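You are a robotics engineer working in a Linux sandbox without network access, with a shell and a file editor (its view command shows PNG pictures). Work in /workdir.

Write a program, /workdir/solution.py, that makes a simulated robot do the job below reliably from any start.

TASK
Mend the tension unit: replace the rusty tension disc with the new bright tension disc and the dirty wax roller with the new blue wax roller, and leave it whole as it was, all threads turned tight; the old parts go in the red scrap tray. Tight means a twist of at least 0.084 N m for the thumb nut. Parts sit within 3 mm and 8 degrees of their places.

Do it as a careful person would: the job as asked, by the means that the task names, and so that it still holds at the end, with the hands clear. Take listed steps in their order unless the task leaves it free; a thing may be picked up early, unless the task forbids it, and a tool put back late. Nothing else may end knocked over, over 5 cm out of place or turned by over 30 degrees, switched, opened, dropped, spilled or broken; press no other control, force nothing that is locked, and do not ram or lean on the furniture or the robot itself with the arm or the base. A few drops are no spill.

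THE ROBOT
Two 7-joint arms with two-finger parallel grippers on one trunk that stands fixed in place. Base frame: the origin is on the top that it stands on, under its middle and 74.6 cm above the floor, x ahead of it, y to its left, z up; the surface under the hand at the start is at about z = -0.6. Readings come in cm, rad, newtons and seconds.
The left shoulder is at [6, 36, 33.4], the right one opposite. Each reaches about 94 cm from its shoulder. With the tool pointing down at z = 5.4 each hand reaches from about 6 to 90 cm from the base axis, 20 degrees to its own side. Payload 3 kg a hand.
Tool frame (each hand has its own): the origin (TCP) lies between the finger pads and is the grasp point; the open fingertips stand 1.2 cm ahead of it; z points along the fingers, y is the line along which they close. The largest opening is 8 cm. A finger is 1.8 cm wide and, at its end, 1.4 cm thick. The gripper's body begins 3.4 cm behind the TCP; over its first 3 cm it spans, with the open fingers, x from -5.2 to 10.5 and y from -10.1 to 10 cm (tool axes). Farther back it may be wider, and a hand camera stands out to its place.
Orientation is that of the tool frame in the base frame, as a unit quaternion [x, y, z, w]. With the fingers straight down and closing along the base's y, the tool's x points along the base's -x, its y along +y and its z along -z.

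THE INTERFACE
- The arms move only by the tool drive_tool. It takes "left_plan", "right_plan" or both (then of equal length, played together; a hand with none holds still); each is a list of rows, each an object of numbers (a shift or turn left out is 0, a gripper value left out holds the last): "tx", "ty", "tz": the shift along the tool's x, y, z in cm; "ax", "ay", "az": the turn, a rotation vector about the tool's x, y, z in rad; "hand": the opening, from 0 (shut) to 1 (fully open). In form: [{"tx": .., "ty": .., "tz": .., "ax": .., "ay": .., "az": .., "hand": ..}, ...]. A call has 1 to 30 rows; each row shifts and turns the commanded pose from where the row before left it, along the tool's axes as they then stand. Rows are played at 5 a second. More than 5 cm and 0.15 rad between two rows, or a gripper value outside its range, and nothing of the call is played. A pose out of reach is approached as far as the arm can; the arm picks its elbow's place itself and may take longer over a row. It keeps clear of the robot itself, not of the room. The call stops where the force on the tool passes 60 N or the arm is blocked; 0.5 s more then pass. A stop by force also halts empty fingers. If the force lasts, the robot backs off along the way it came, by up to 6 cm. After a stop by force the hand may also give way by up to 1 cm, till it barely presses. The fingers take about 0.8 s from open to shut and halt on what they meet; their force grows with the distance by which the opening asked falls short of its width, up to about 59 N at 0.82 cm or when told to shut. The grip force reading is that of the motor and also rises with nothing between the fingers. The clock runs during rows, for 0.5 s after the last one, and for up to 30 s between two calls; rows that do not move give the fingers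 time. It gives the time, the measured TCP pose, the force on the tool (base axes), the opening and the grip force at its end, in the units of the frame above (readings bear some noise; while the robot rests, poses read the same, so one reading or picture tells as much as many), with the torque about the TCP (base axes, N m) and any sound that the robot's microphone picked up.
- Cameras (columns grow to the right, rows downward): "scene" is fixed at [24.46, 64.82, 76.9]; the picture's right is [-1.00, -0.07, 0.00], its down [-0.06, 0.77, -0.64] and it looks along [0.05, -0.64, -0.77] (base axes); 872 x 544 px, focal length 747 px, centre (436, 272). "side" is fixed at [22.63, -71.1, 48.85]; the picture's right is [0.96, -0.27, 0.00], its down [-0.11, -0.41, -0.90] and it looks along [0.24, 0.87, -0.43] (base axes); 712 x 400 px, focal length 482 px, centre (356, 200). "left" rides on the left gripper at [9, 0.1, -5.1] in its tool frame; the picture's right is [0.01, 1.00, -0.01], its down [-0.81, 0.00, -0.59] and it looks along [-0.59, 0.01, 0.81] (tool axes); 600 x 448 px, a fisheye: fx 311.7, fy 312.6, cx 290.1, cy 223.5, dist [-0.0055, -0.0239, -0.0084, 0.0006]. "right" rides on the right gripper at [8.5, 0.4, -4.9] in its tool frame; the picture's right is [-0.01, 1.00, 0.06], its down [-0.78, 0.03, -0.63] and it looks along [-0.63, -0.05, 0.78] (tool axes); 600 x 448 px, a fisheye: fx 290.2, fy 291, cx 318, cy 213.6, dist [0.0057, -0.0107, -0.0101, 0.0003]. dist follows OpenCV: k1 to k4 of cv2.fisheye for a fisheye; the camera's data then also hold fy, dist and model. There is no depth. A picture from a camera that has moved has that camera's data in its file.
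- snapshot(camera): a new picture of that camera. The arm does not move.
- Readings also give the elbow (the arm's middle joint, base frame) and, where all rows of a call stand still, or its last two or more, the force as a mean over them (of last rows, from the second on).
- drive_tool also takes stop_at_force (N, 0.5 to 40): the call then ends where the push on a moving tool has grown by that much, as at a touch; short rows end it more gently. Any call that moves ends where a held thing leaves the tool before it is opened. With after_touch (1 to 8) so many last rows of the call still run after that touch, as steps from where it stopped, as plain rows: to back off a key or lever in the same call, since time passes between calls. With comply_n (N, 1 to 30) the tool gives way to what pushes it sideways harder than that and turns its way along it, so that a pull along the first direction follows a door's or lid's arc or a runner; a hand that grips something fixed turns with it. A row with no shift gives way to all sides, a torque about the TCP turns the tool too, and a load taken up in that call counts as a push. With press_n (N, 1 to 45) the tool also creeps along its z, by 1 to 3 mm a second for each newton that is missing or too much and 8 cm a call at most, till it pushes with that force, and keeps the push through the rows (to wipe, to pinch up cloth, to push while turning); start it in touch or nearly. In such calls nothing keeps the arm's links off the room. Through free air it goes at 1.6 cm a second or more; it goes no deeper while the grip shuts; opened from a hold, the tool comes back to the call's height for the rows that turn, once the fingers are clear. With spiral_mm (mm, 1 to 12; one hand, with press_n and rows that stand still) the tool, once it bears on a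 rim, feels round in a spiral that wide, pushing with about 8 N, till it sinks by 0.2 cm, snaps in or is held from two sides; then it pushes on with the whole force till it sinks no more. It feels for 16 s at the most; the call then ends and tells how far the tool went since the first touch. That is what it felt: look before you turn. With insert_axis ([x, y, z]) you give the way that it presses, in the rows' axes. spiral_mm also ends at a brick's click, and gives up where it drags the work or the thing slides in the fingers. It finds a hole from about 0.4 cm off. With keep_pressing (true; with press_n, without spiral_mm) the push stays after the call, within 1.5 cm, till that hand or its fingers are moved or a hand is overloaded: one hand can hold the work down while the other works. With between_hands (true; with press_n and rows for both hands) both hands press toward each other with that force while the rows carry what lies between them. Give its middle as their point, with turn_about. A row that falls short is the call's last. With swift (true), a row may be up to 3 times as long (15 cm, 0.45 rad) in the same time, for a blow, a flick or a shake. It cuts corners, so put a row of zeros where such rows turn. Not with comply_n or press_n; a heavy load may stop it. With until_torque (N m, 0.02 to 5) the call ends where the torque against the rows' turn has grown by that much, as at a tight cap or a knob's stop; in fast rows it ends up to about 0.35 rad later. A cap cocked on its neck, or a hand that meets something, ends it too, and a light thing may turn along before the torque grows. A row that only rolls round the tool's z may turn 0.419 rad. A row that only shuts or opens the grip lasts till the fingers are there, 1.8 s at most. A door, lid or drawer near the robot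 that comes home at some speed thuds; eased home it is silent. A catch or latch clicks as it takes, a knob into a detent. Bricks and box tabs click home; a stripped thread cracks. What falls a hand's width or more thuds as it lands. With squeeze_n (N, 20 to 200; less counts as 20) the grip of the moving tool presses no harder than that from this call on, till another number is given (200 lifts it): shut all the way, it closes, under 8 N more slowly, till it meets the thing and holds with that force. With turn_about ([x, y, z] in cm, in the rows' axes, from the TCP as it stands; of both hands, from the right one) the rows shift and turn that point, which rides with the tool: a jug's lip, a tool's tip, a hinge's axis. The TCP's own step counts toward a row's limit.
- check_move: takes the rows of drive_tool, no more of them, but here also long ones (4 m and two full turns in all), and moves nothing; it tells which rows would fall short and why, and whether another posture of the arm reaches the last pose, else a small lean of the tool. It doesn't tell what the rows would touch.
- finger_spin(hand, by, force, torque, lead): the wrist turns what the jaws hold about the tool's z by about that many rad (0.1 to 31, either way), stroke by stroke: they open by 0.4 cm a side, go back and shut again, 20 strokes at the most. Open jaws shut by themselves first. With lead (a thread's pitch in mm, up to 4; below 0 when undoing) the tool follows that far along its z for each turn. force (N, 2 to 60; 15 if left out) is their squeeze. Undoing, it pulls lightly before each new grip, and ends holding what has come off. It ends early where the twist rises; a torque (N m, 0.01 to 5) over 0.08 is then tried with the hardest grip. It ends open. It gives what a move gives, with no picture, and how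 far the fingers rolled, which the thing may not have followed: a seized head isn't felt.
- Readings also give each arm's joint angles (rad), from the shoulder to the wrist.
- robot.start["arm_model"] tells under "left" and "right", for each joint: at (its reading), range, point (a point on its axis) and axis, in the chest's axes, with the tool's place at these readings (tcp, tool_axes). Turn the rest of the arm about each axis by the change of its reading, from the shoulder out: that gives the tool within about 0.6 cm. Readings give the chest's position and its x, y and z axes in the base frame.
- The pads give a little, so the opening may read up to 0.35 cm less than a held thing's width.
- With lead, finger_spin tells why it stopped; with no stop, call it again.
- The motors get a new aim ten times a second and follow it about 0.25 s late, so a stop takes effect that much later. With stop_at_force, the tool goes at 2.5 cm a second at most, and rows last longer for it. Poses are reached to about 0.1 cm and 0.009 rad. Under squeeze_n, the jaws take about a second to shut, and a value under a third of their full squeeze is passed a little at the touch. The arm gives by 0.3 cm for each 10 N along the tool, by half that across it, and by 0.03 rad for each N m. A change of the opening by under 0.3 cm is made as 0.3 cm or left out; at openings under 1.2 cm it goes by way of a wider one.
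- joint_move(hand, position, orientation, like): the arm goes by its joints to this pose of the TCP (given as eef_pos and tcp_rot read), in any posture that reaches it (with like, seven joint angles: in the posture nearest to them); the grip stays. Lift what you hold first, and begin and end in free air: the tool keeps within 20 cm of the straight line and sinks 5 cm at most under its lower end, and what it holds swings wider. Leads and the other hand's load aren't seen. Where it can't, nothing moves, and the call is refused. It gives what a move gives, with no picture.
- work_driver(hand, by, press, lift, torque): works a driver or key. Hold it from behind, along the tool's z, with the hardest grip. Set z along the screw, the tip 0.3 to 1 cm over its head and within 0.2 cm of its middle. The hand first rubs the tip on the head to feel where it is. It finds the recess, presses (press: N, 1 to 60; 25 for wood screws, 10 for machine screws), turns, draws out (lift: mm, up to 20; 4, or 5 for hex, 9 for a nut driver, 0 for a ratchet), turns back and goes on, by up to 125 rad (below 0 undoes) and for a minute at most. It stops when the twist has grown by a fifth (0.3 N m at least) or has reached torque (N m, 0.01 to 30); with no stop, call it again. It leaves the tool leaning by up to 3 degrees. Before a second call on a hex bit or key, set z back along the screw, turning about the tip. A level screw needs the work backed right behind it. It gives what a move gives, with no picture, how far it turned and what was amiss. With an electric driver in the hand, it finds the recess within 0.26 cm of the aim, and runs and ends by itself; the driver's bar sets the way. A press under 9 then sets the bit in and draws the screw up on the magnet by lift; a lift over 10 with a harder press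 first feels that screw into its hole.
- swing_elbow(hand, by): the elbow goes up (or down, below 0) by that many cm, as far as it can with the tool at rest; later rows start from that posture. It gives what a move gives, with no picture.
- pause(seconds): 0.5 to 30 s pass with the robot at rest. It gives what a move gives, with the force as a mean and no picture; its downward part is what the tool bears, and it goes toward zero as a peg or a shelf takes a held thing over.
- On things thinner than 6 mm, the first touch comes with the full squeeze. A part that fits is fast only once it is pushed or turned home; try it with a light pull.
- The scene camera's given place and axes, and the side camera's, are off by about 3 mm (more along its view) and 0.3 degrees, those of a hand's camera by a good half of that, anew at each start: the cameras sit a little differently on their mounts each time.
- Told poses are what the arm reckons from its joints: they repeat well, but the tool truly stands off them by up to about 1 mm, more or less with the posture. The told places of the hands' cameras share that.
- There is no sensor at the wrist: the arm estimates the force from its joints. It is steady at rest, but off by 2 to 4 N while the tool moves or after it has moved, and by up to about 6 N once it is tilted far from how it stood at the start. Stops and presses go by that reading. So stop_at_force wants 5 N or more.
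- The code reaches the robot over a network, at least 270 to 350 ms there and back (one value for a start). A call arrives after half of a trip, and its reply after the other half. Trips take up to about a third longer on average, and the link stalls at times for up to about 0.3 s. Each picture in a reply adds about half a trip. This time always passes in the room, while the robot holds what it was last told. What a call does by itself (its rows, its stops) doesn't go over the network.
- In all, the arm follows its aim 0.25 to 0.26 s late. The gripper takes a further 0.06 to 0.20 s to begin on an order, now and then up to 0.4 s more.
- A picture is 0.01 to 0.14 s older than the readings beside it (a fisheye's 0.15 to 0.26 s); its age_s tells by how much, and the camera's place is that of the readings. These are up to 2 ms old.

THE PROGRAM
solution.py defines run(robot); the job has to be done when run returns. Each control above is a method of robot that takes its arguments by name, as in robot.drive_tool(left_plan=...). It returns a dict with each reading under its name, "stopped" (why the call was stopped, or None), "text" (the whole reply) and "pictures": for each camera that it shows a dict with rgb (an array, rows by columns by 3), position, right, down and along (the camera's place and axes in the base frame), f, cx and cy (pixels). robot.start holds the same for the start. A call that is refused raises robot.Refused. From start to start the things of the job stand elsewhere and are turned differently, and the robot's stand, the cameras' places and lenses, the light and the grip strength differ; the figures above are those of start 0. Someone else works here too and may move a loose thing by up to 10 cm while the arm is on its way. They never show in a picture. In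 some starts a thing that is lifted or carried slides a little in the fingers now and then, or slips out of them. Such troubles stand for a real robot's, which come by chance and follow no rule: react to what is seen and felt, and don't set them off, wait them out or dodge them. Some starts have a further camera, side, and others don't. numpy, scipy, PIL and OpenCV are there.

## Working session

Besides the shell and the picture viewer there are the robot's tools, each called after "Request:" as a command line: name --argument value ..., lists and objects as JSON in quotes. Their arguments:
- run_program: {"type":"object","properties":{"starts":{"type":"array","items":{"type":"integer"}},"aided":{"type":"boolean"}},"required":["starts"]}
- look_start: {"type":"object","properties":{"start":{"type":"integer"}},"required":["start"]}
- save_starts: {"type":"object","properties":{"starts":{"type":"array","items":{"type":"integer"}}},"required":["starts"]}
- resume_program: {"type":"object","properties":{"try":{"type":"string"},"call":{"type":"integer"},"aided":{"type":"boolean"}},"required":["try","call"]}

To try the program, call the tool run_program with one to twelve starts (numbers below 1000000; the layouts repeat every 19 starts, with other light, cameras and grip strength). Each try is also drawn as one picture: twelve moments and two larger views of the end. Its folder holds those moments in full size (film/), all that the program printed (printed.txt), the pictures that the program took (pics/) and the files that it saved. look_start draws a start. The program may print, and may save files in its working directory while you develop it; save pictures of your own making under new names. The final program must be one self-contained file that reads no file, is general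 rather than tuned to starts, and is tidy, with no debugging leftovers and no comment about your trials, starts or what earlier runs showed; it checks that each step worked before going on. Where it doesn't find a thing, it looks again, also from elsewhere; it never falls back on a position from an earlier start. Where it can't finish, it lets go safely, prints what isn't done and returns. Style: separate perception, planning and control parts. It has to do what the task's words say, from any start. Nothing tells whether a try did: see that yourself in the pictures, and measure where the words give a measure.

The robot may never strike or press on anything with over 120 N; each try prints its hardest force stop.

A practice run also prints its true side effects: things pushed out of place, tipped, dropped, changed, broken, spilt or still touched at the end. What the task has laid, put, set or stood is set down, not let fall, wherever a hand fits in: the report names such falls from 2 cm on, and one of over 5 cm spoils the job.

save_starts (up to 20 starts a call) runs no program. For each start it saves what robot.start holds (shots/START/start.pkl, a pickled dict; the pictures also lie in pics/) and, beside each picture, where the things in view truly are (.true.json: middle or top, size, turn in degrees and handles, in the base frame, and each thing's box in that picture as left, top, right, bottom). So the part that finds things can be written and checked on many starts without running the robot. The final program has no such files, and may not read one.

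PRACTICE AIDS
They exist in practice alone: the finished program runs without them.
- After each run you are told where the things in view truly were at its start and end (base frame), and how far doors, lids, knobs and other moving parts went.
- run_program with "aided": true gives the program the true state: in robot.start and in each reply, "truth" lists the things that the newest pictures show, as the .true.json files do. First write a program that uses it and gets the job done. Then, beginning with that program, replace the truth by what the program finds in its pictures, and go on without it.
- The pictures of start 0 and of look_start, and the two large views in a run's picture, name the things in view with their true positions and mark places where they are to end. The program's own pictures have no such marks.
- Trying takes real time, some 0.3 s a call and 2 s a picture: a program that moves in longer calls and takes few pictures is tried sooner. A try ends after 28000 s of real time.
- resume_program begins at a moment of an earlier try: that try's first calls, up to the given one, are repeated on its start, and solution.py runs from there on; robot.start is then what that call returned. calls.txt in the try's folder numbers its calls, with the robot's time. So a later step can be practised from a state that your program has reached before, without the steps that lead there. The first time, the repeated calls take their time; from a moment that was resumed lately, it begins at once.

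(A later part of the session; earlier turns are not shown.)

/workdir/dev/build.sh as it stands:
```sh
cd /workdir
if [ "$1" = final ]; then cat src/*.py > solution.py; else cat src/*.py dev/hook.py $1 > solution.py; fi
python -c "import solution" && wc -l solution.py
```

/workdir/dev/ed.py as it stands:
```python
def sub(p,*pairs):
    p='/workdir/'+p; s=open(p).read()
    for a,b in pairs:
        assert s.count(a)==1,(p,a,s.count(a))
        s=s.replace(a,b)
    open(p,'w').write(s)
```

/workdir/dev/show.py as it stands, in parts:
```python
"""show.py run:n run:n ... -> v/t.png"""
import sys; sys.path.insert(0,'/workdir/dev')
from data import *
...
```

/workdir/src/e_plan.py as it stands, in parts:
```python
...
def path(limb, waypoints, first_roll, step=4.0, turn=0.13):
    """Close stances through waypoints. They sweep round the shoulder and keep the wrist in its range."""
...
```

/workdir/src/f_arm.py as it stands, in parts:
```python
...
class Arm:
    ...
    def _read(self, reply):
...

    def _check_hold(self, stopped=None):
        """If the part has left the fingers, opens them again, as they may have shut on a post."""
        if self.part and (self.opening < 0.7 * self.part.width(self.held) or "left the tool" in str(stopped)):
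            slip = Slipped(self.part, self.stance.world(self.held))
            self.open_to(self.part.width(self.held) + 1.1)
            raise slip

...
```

Request:
run_program --starts '[49,50,53,55,56,57,58,59,60,61]' --aided true

```text
start 49: the program ran to its end; ended at 12 s after 5 calls; force stops 0; side effects: none; picture: runs/038_start49/film.png
truly, at the start (base frame, cm): bed disc middle [31.1, 18.7, 4.2], turned -91.0 degrees; bright tension disc middle [21.3, 24.2, 0.2], turned 24.0 degrees; tension weight middle [31.1, 18.7, 5.8], turned -91.0 degrees; blue wax roller middle [31.7, 39.8, 1.6], turned -9.0 degrees; thumb nut middle [31.1, 18.7, 7.9], turned -91.0 degrees; retaining cap middle [30.9, 9.1, 6.5], turned -91.0 degrees; rusty tension disc middle [31.1, 18.7, 5.1], turned -91.0 degrees; dirty wax roller middle [30.9, 9.1, 4.7], turned -91.0 degrees; scrap top [31.0, -17.3, 0.1], turned -109.0 degrees; leaflet middle [57.3, 15.5, 13.8], turned -103.0 degrees; red scrap tray middle [31.0, -17.3, 1.1], turned -109.0 degrees
truly, at the end (base frame, cm): bed disc middle [31.1, 18.7, 4.2], turned -91.0 degrees; bright tension disc middle [21.3, 24.2, 0.2], turned 24.0 degrees; tension weight middle [31.1, 18.7, 5.8], turned -91.0 degrees; blue wax roller middle [31.7, 39.8, 1.6], turned -9.0 degrees; thumb nut middle [31.1, 18.7, 7.9], turned -91.0 degrees; retaining cap middle [30.9, 9.1, 6.5], turned -91.0 degrees; rusty tension disc middle [31.1, 18.7, 5.1], turned -91.0 degrees; dirty wax roller middle [30.9, 9.1, 4.7], turned -91.0 degrees; scrap top [31.0, -17.3, 0.1], turned -109.0 degrees
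    try: r=fn(*a,**k)
           ~~^^^^^^^^
  File "solution.py", line 1392, in map_bench
    views = self.survey(offset)
  File "solution.py", line 1382, in survey
    views.append(arm.look())
                 ~~~~~~~~^^
  File "solution.py", line 1887, in _look2
    v=_look(s); v.n=_S['n']; m=s.mount
  File "solution.py", line 1287, in look
    picture = self._read(self.robot.snapshot(camera=self.hand))["pictures"][self.hand]
              ~~~~~~~~~~^^^^^^^^^^^^^^^^^^^^^^^^^^^^^^^^^^^^^^^
  File "solution.py", line 1177, in _read
    self.stance = Stance(np.array(reply[self.hand + "_eef_pos"], float),
                                  ~~~~~^^^^^^^^^^^^^^^^^^^^^^^^
KeyError: 'left_eef_pos'

start 50: the program ran to its end; ended at 13 s after 5 calls; force stops 0; side effects: none; picture: runs/038_start50/film.png
truly, at the start (base frame, cm): bed disc middle [35.4, 5.3, 4.2], turned -91.0 degrees; bright tension disc middle [52.0, 15.1, 0.0], turned -156.0 degrees; tension weight middle [35.4, 5.3, 5.7], turned -91.0 degrees; blue wax roller middle [44.1, -2.6, 0.3], turned 154.0 degrees; thumb nut middle [35.4, 5.3, 7.8], turned -91.0 degrees; retaining cap middle [35.2, -4.5, 6.4], turned -91.0 degrees; rusty tension disc middle [35.4, 5.3, 5.0], turned -91.0 degrees; dirty wax roller middle [35.2, -4.5, 4.6], turned -91.0 degrees; scrap top [37.5, -29.5, -0.1], turned -78.0 degrees; leaflet middle [68.7, 0.5, 13.6], turned -89.0 degrees; red scrap tray middle [37.5, -29.5, 1.0], turned -78.0 degrees
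truly, at the end (base frame, cm): bed disc middle [35.4, 5.3, 4.2], turned -91.0 degrees; bright tension disc middle [52.0, 15.1, 0.0], turned -156.0 degrees; tension weight middle [35.4, 5.3, 5.7], turned -91.0 degrees; blue wax roller middle [44.1, -2.6, 0.3], turned 154.0 degrees; thumb nut middle [35.4, 5.3, 7.8], turned -91.0 degrees; retaining cap middle [35.2, -4.5, 6.4], turned -91.0 degrees; rusty tension disc middle [35.4, 5.3, 5.0], turned -91.0 degrees; dirty wax roller middle [35.2, -4.5, 4.6], turned -91.0 degrees; scrap top [37.5, -29.5, -0.1], turned -78.0 degrees; red scrap tray middle [37.5, -29.5, 1.0], turned -78.0 degrees
    try: r=fn(*a,**k)
           ~~^^^^^^^^
  File "solution.py", line 1392, in map_bench
    views = self.survey(offset)
  File "solution.py", line 1382, in survey
    views.append(arm.look())
                 ~~~~~~~~^^
  File "solution.py", line 1887, in _look2
    v=_look(s); v.n=_S['n']; m=s.mount
  File "solution.py", line 1287, in look
    picture = self._read(self.robot.snapshot(camera=self.hand))["pictures"][self.hand]
              ~~~~~~~~~~^^^^^^^^^^^^^^^^^^^^^^^^^^^^^^^^^^^^^^^
  File "solution.py", line 1177, in _read
    self.stance = Stance(np.array(reply[self.hand + "_eef_pos"], float),
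                                  ~~~~~^^^^^^^^^^^^^^^^^^^^^^^^
KeyError: 'left_eef_pos'

start 53: the program ran to its end; ended at 12 s after 5 calls; force stops 0; side effects: none; picture: runs/038_start53/film.png
truly, at the start (base frame, cm): bed disc middle [28.0, 17.2, 4.5], turned -86.0 degrees; bright tension disc middle [37.4, 22.3, 0.3], turned -129.0 degrees; tension weight middle [28.0, 17.2, 6.1], turned -86.0 degrees; blue wax roller middle [25.7, 41.3, 1.8], turned -142.0 degrees; thumb nut middle [28.0, 17.2, 8.2], turned -86.0 degrees; retaining cap middle [28.6, 7.4, 6.8], turned -86.0 degrees; rusty tension disc middle [28.0, 17.2, 5.3], turned -86.0 degrees; dirty wax roller middle [28.6, 7.4, 4.9], turned -86.0 degrees; scrap top [33.2, -16.0, 0.2], turned -95.0 degrees; leaflet middle [57.9, 13.1, 13.6], turned -81.0 degrees
truly, at the end (base frame, cm): bed disc middle [28.0, 17.2, 4.5], turned -86.0 degrees; bright tension disc middle [37.4, 22.3, 0.3], turned -129.0 degrees; tension weight middle [28.0, 17.2, 6.1], turned -86.0 degrees; blue wax roller middle [25.7, 41.3, 1.8], turned -142.0 degrees; thumb nut middle [28.0, 17.2, 8.2], turned -86.0 degrees; retaining cap middle [28.6, 7.4, 6.8], turned -86.0 degrees; rusty tension disc middle [28.0, 17.2, 5.3], turned -86.0 degrees; dirty wax roller middle [28.6, 7.4, 4.9], turned -86.0 degrees; scrap top [33.2, -16.0, 0.2], turned -95.0 degrees
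    try: r=fn(*a,**k)
           ~~^^^^^^^^
  File "solution.py", line 1392, in map_bench
    views = self.survey(offset)
  File "solution.py", line 1382, in survey
    views.append(arm.look())
                 ~~~~~~~~^^
  File "solution.py", line 1887, in _look2
    v=_look(s); v.n=_S['n']; m=s.mount
  File "solution.py", line 1287, in look
    picture = self._read(self.robot.snapshot(camera=self.hand))["pictures"][self.hand]
              ~~~~~~~~~~^^^^^^^^^^^^^^^^^^^^^^^^^^^^^^^^^^^^^^^
  File "solution.py", line 1177, in _read
    self.stance = Stance(np.array(reply[self.hand + "_eef_pos"], float),
                                  ~~~~~^^^^^^^^^^^^^^^^^^^^^^^^
KeyError: 'left_eef_pos'

start 55: the program ran to its end; ended at 13 s after 5 calls; force stops 0; side effects: none; picture: runs/038_start55/film.png
truly, at the start (base frame, cm): bed disc middle [35.2, 15.2, 4.2], turned -94.0 degrees; bright tension disc middle [44.8, 2.7, 0.1], turned -168.0 degrees; tension weight middle [35.2, 15.2, 5.8], turned -94.0 degrees; blue wax roller middle [29.4, 22.0, 0.4], turned -47.0 degrees; thumb nut middle [35.2, 15.2, 7.9], turned -94.0 degrees; retaining cap middle [34.4, 5.5, 6.5], turned -94.0 degrees; rusty tension disc middle [35.2, 15.2, 5.1], turned -94.0 degrees; dirty wax roller middle [34.4, 5.5, 4.7], turned -94.0 degrees; scrap top [35.0, -19.7, 0.0], turned -87.0 degrees; leaflet middle [67.1, 6.1, 12.8], turned -97.0 degrees
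truly, at the end (base frame, cm): bed disc middle [35.2, 15.2, 4.2], turned -94.0 degrees; bright tension disc middle [44.8, 2.7, 0.1], turned -168.0 degrees; tension weight middle [35.2, 15.2, 5.8], turned -94.0 degrees; blue wax roller middle [29.4, 22.0, 0.4], turned -47.0 degrees; thumb nut middle [35.2, 15.2, 7.9], turned -94.0 degrees; retaining cap middle [34.4, 5.5, 6.5], turned -94.0 degrees; rusty tension disc middle [35.2, 15.2, 5.1], turned -94.0 degrees; dirty wax roller middle [34.4, 5.5, 4.7], turned -94.0 degrees; scrap top [35.0, -19.7, 0.0], turned -87.0 degrees; red scrap tray middle [35.0, -19.7, 1.0], turned -87.0 degrees
    try: r=fn(*a,**k)
           ~~^^^^^^^^
  File "solution.py", line 1392, in map_bench
    views = self.survey(offset)
  File "solution.py", line 1382, in survey
    views.append(arm.look())
                 ~~~~~~~~^^
  File "solution.py", line 1887, in _look2
    v=_look(s); v.n=_S['n']; m=s.mount
  File "solution.py", line 1287, in look
    picture = self._read(self.robot.snapshot(camera=self.hand))["pictures"][self.hand]
              ~~~~~~~~~~^^^^^^^^^^^^^^^^^^^^^^^^^^^^^^^^^^^^^^^
  File "solution.py", line 1177, in _read
    self.stance = Stance(np.array(reply[self.hand + "_eef_pos"], float),
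                                  ~~~~~^^^^^^^^^^^^^^^^^^^^^^^^
KeyError: 'left_eef_pos'

start 56: the program ran to its end; ended at 12 s after 5 calls; force stops 0; side effects: none; picture: runs/038_start56/film.png
truly, at the start (base frame, cm): bed disc middle [33.2, 16.5, 4.2], turned -88.0 degrees; bright tension disc middle [36.4, 37.1, 1.3], turned 143.0 degrees; tension weight middle [33.2, 16.5, 5.7], turned -88.0 degrees; blue wax roller middle [34.5, 43.1, 1.6], turned 156.0 degrees; thumb nut middle [33.2, 16.5, 7.8], turned -88.0 degrees; retaining cap middle [33.5, 6.9, 6.4], turned -88.0 degrees; rusty tension disc middle [33.2, 16.5, 5.0], turned -88.0 degrees; dirty wax roller middle [33.5, 6.9, 4.6], turned -88.0 degrees; scrap top [38.3, -15.6, 0.1], turned -98.0 degrees; leaflet middle [59.4, 18.0, 12.6], turned -73.0 degrees; red scrap tray middle [38.3, -15.6, 1.2], turned -98.0 degrees
truly, at the end (base frame, cm): bed disc middle [33.2, 16.5, 4.2], turned -88.0 degrees; bright tension disc middle [36.4, 37.1, 1.3], turned 143.0 degrees; tension weight middle [33.2, 16.5, 5.7], turned -88.0 degrees; blue wax roller middle [34.5, 43.1, 1.6], turned 156.0 degrees; thumb nut middle [33.2, 16.5, 7.8], turned -88.0 degrees; retaining cap middle [33.5, 6.9, 6.4], turned -88.0 degrees; rusty tension disc middle [33.2, 16.5, 5.0], turned -88.0 degrees; dirty wax roller middle [33.5, 6.9, 4.6], turned -88.0 degrees; scrap top [38.3, -15.6, 0.1], turned -98.0 degrees
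    try: r=fn(*a,**k)
           ~~^^^^^^^^
  File "solution.py", line 1392, in map_bench
    views = self.survey(offset)
  File "solution.py", line 1382, in survey
    views.append(arm.look())
                 ~~~~~~~~^^
  File "solution.py", line 1887, in _look2
    v=_look(s); v.n=_S['n']; m=s.mount
  File "solution.py", line 1287, in look
    picture = self._read(self.robot.snapshot(camera=self.hand))["pictures"][self.hand]
              ~~~~~~~~~~^^^^^^^^^^^^^^^^^^^^^^^^^^^^^^^^^^^^^^^
  File "solution.py", line 1177, in _read
    self.stance = Stance(np.array(reply[self.hand + "_eef_pos"], float),
                                  ~~~~~^^^^^^^^^^^^^^^^^^^^^^^^
KeyError: 'left_eef_pos'

start 57: the program ran to its end; ended at 12 s after 5 calls; force stops 0; side effects: none; picture: runs/038_start57/film.png
truly, at the start (base frame, cm): bed disc middle [25.2, 17.2, 4.0], turned -84.0 degrees; bright tension disc middle [30.7, 27.4, -0.1], turned 121.0 degrees; tension weight middle [25.2, 17.2, 5.5], turned -84.0 degrees; blue wax roller middle [19.0, 12.2, 0.2], turned -160.0 degrees; thumb nut middle [25.2, 17.2, 7.6], turned -84.0 degrees; retaining cap middle [26.2, 7.6, 6.2], turned -84.0 degrees; rusty tension disc middle [25.2, 17.2, 4.8], turned -84.0 degrees; dirty wax roller middle [26.2, 7.6, 4.4], turned -84.0 degrees; scrap top [30.8, -14.3, -0.2], turned -67.0 degrees; leaflet middle [57.1, 2.9, 12.0], turned -78.0 degrees; red scrap tray middle [30.8, -14.3, 0.8], turned -67.0 degrees
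truly, at the end (base frame, cm): bed disc middle [25.2, 17.2, 4.0], turned -84.0 degrees; bright tension disc middle [30.7, 27.4, -0.1], turned 121.0 degrees; tension weight middle [25.2, 17.2, 5.5], turned -84.0 degrees; blue wax roller middle [19.0, 12.2, 0.2], turned -160.0 degrees; thumb nut middle [25.2, 17.2, 7.6], turned -84.0 degrees; retaining cap middle [26.2, 7.6, 6.2], turned -84.0 degrees; rusty tension disc middle [25.2, 17.2, 4.8], turned -84.0 degrees; dirty wax roller middle [26.2, 7.6, 4.4], turned -84.0 degrees; scrap top [30.8, -14.3, -0.2], turned -67.0 degrees
    try: r=fn(*a,**k)
           ~~^^^^^^^^
  File "solution.py", line 1392, in map_bench
    views = self.survey(offset)
  File "solution.py", line 1382, in survey
    views.append(arm.look())
                 ~~~~~~~~^^
  File "solution.py", line 1887, in _look2
    v=_look(s); v.n=_S['n']; m=s.mount
  File "solution.py", line 1287, in look
    picture = self._read(self.robot.snapshot(camera=self.hand))["pictures"][self.hand]
              ~~~~~~~~~~^^^^^^^^^^^^^^^^^^^^^^^^^^^^^^^^^^^^^^^
  File "solution.py", line 1177, in _read
    self.stance = Stance(np.array(reply[self.hand + "_eef_pos"], float),
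                                  ~~~~~^^^^^^^^^^^^^^^^^^^^^^^^
KeyError: 'left_eef_pos'

start 58: the program ran to its end; ended at 12 s after 5 calls; force stops 0; side effects: none; picture: runs/038_start58/film.png
truly, at the start (base frame, cm): bed disc middle [38.3, 23.3, 4.6], turned -91.0 degrees; bright tension disc middle [43.5, 51.9, 1.6], turned 39.0 degrees; tension weight middle [38.3, 23.3, 6.1], turned -91.0 degrees; blue wax roller middle [49.0, 31.4, 0.7], turned -109.0 degrees; thumb nut middle [38.3, 23.3, 8.3], turned -91.0 degrees; retaining cap middle [38.2, 13.6, 6.8], turned -91.0 degrees; rusty tension disc middle [38.3, 23.3, 5.4], turned -91.0 degrees; dirty wax roller middle [38.2, 13.6, 5.0], turned -91.0 degrees; scrap top [40.8, -10.7, 0.4], turned -84.0 degrees; leaflet middle [67.7, 27.4, 14.2], turned -84.0 degrees; red scrap tray middle [40.8, -10.7, 1.5], turned -84.0 degrees
truly, at the end (base frame, cm): bed disc middle [38.3, 23.3, 4.6], turned -91.0 degrees; bright tension disc middle [43.5, 51.9, 1.6], turned 39.0 degrees; tension weight middle [38.3, 23.3, 6.1], turned -91.0 degrees; blue wax roller middle [49.0, 31.4, 0.7], turned -109.0 degrees; thumb nut middle [38.3, 23.3, 8.3], turned -91.0 degrees; retaining cap middle [38.2, 13.6, 6.8], turned -91.0 degrees; rusty tension disc middle [38.3, 23.3, 5.4], turned -91.0 degrees; dirty wax roller middle [38.2, 13.6, 5.0], turned -91.0 degrees; scrap top [40.8, -10.7, 0.4], turned -84.0 degrees
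    try: r=fn(*a,**k)
           ~~^^^^^^^^
  File "solution.py", line 1392, in map_bench
    views = self.survey(offset)
  File "solution.py", line 1382, in survey
    views.append(arm.look())
                 ~~~~~~~~^^
  File "solution.py", line 1887, in _look2
    v=_look(s); v.n=_S['n']; m=s.mount
  File "solution.py", line 1287, in look
    picture = self._read(self.robot.snapshot(camera=self.hand))["pictures"][self.hand]
              ~~~~~~~~~~^^^^^^^^^^^^^^^^^^^^^^^^^^^^^^^^^^^^^^^
  File "solution.py", line 1177, in _read
    self.stance = Stance(np.array(reply[self.hand + "_eef_pos"], float),
                                  ~~~~~^^^^^^^^^^^^^^^^^^^^^^^^
KeyError: 'left_eef_pos'

start 59: the program ran to its end; ended at 12 s after 5 calls; force stops 0; side effects: none; picture: runs/038_start59/film.png
truly, at the start (base frame, cm): bed disc middle [34.4, 9.9, 4.5], turned -92.0 degrees; bright tension disc middle [50.8, 34.9, 0.4], turned 107.0 degrees; tension weight middle [34.4, 9.9, 6.1], turned -92.0 degrees; blue wax roller middle [28.0, 5.6, 0.7], turned -132.0 degrees; thumb nut middle [34.4, 9.9, 8.2], turned -92.0 degrees; retaining cap middle [34.1, 0.0, 6.8], turned -92.0 degrees; rusty tension disc middle [34.4, 9.9, 5.4], turned -92.0 degrees; dirty wax roller middle [34.1, 0.0, 5.0], turned -92.0 degrees; scrap top [32.8, -24.7, 0.2], turned -86.0 degrees; leaflet middle [60.0, -8.3, 14.1], turned -84.0 degrees; red scrap tray middle [32.8, -24.7, 1.3], turned -86.0 degrees
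truly, at the end (base frame, cm): bed disc middle [34.4, 9.9, 4.5], turned -92.0 degrees; bright tension disc middle [50.8, 34.9, 0.4], turned 107.0 degrees; tension weight middle [34.4, 9.9, 6.1], turned -92.0 degrees; blue wax roller middle [28.0, 5.6, 0.7], turned -132.0 degrees; thumb nut middle [34.4, 9.9, 8.2], turned -92.0 degrees; retaining cap middle [34.1, 0.0, 6.8], turned -92.0 degrees; rusty tension disc middle [34.4, 9.9, 5.4], turned -92.0 degrees; dirty wax roller middle [34.1, 0.0, 5.0], turned -92.0 degrees; scrap top [32.8, -24.7, 0.2], turned -86.0 degrees; red scrap tray middle [32.8, -24.7, 1.3], turned -86.0 degrees
    try: r=fn(*a,**k)
           ~~^^^^^^^^
  File "solution.py", line 1392, in map_bench
    views = self.survey(offset)
  File "solution.py", line 1382, in survey
    views.append(arm.look())
                 ~~~~~~~~^^
  File "solution.py", line 1887, in _look2
    v=_look(s); v.n=_S['n']; m=s.mount
  File "solution.py", line 1287, in look
    picture = self._read(self.robot.snapshot(camera=self.hand))["pictures"][self.hand]
              ~~~~~~~~~~^^^^^^^^^^^^^^^^^^^^^^^^^^^^^^^^^^^^^^^
  File "solution.py", line 1177, in _read
    self.stance = Stance(np.array(reply[self.hand + "_eef_pos"], float),
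                                  ~~~~~^^^^^^^^^^^^^^^^^^^^^^^^
KeyError: 'left_eef_pos'

start 60: the program ran to its end; ended at 11 s after 5 calls; force stops 0; side effects: none; picture: runs/038_start60/film.png
truly, at the start (base frame, cm): bed disc middle [36.0, 13.1, 4.1], turned -91.0 degrees; bright tension disc middle [17.5, 26.6, 0.2], turned -59.0 degrees; tension weight middle [36.0, 13.1, 5.6], turned -91.0 degrees; blue wax roller middle [46.5, 8.3, 0.5], turned -151.0 degrees; thumb nut middle [36.0, 13.1, 7.6], turned -91.0 degrees; retaining cap middle [35.8, 3.9, 6.3], turned -91.0 degrees; rusty tension disc middle [36.0, 13.1, 4.9], turned -91.0 degrees; dirty wax roller middle [35.8, 3.9, 4.6], turned -91.0 degrees; scrap top [36.4, -20.0, 0.2], turned -79.0 degrees; leaflet middle [63.4, 1.4, 12.7], turned -92.0 degrees; red scrap tray middle [36.4, -20.0, 1.4], turned -79.0 degrees
truly, at the end (base frame, cm): bed disc middle [36.0, 13.1, 4.1], turned -91.0 degrees; bright tension disc middle [17.5, 26.6, 0.2], turned -59.0 degrees; tension weight middle [36.0, 13.1, 5.6], turned -91.0 degrees; blue wax roller middle [46.5, 8.3, 0.5], turned -151.0 degrees; thumb nut middle [36.0, 13.1, 7.6], turned -91.0 degrees; retaining cap middle [35.8, 3.9, 6.3], turned -91.0 degrees; rusty tension disc middle [36.0, 13.1, 4.9], turned -91.0 degrees; dirty wax roller middle [35.8, 3.9, 4.6], turned -91.0 degrees; scrap top [36.4, -20.0, 0.2], turned -79.0 degrees; red scrap tray middle [36.4, -20.0, 1.4], turned -79.0 degrees
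    try: r=fn(*a,**k)
           ~~^^^^^^^^
  File "solution.py", line 1392, in map_bench
    views = self.survey(offset)
  File "solution.py", line 1382, in survey
    views.append(arm.look())
                 ~~~~~~~~^^
  File "solution.py", line 1887, in _look2
    v=_look(s); v.n=_S['n']; m=s.mount
  File "solution.py", line 1287, in look
    picture = self._read(self.robot.snapshot(camera=self.hand))["pictures"][self.hand]
              ~~~~~~~~~~^^^^^^^^^^^^^^^^^^^^^^^^^^^^^^^^^^^^^^^
  File "solution.py", line 1177, in _read
    self.stance = Stance(np.array(reply[self.hand + "_eef_pos"], float),
                                  ~~~~~^^^^^^^^^^^^^^^^^^^^^^^^
KeyError: 'left_eef_pos'

start 61: the program ran to its end; ended at 12 s after 5 calls; force stops 0; side effects: none; picture: runs/038_start61/film.png
truly, at the start (base frame, cm): bed disc middle [36.4, 18.9, 4.0], turned -97.0 degrees; bright tension disc middle [41.6, 50.1, 1.0], turned -149.0 degrees; tension weight middle [36.4, 18.9, 5.6], turned -97.0 degrees; blue wax roller middle [42.8, 21.1, 0.1], turned 70.0 degrees; thumb nut middle [36.4, 18.9, 7.8], turned -97.0 degrees; retaining cap middle [35.3, 8.9, 6.3], turned -97.0 degrees; rusty tension disc middle [36.4, 18.9, 4.9], turned -97.0 degrees; dirty wax roller middle [35.3, 8.9, 4.5], turned -97.0 degrees; scrap top [36.3, -14.8, -0.3], turned -105.0 degrees; leaflet middle [60.4, 20.1, 12.5], turned -93.0 degrees; red scrap tray middle [36.3, -14.8, 0.9], turned -105.0 degrees
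truly, at the end (base frame, cm): bed disc middle [36.4, 18.9, 4.0], turned -97.0 degrees; bright tension disc middle [41.6, 50.1, 1.0], turned -149.0 degrees; tension weight middle [36.4, 18.9, 5.6], turned -97.0 degrees; blue wax roller middle [42.8, 21.1, 0.1], turned 70.0 degrees; thumb nut middle [36.4, 18.9, 7.8], turned -97.0 degrees; retaining cap middle [35.3, 8.9, 6.3], turned -97.0 degrees; rusty tension disc middle [36.4, 18.9, 4.9], turned -97.0 degrees; dirty wax roller middle [35.3, 8.9, 4.5], turned -97.0 degrees; scrap top [36.3, -14.8, -0.3], turned -105.0 degrees
    try: r=fn(*a,**k)
           ~~^^^^^^^^
  File "solution.py", line 1392, in map_bench
    views = self.survey(offset)
  File "solution.py", line 1382, in survey
    views.append(arm.look())
                 ~~~~~~~~^^
  File "solution.py", line 1887, in _look2
    v=_look(s); v.n=_S['n']; m=s.mount
  File "solution.py", line 1287, in look
    picture = self._read(self.robot.snapshot(camera=self.hand))["pictures"][self.hand]
              ~~~~~~~~~~^^^^^^^^^^^^^^^^^^^^^^^^^^^^^^^^^^^^^^^
  File "solution.py", line 1177, in _read
    self.stance = Stance(np.array(reply[self.hand + "_eef_pos"], float),
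                                  ~~~~~^^^^^^^^^^^^^^^^^^^^^^^^
KeyError: 'left_eef_pos'
```

```bash
cd /workdir && cat > /tmp/e.py <<'E'
import sys; sys.path.insert(0,'/workdir/dev')
from ed import sub
sub('src/f_arm.py',
('''        picture = self._read(self.robot.snapshot(camera=self.hand))["pictures"][self.hand]
        self._check_hold()
''','''        picture = self.robot.snapshot(camera=self.hand)["pictures"][self.hand]
'''),('def _check_hold(self, stopped=None)','def _check_hold(self, stopped)'))
E
python /tmp/e.py && sh dev/build.sh
```

```text
1899 solution.py
```

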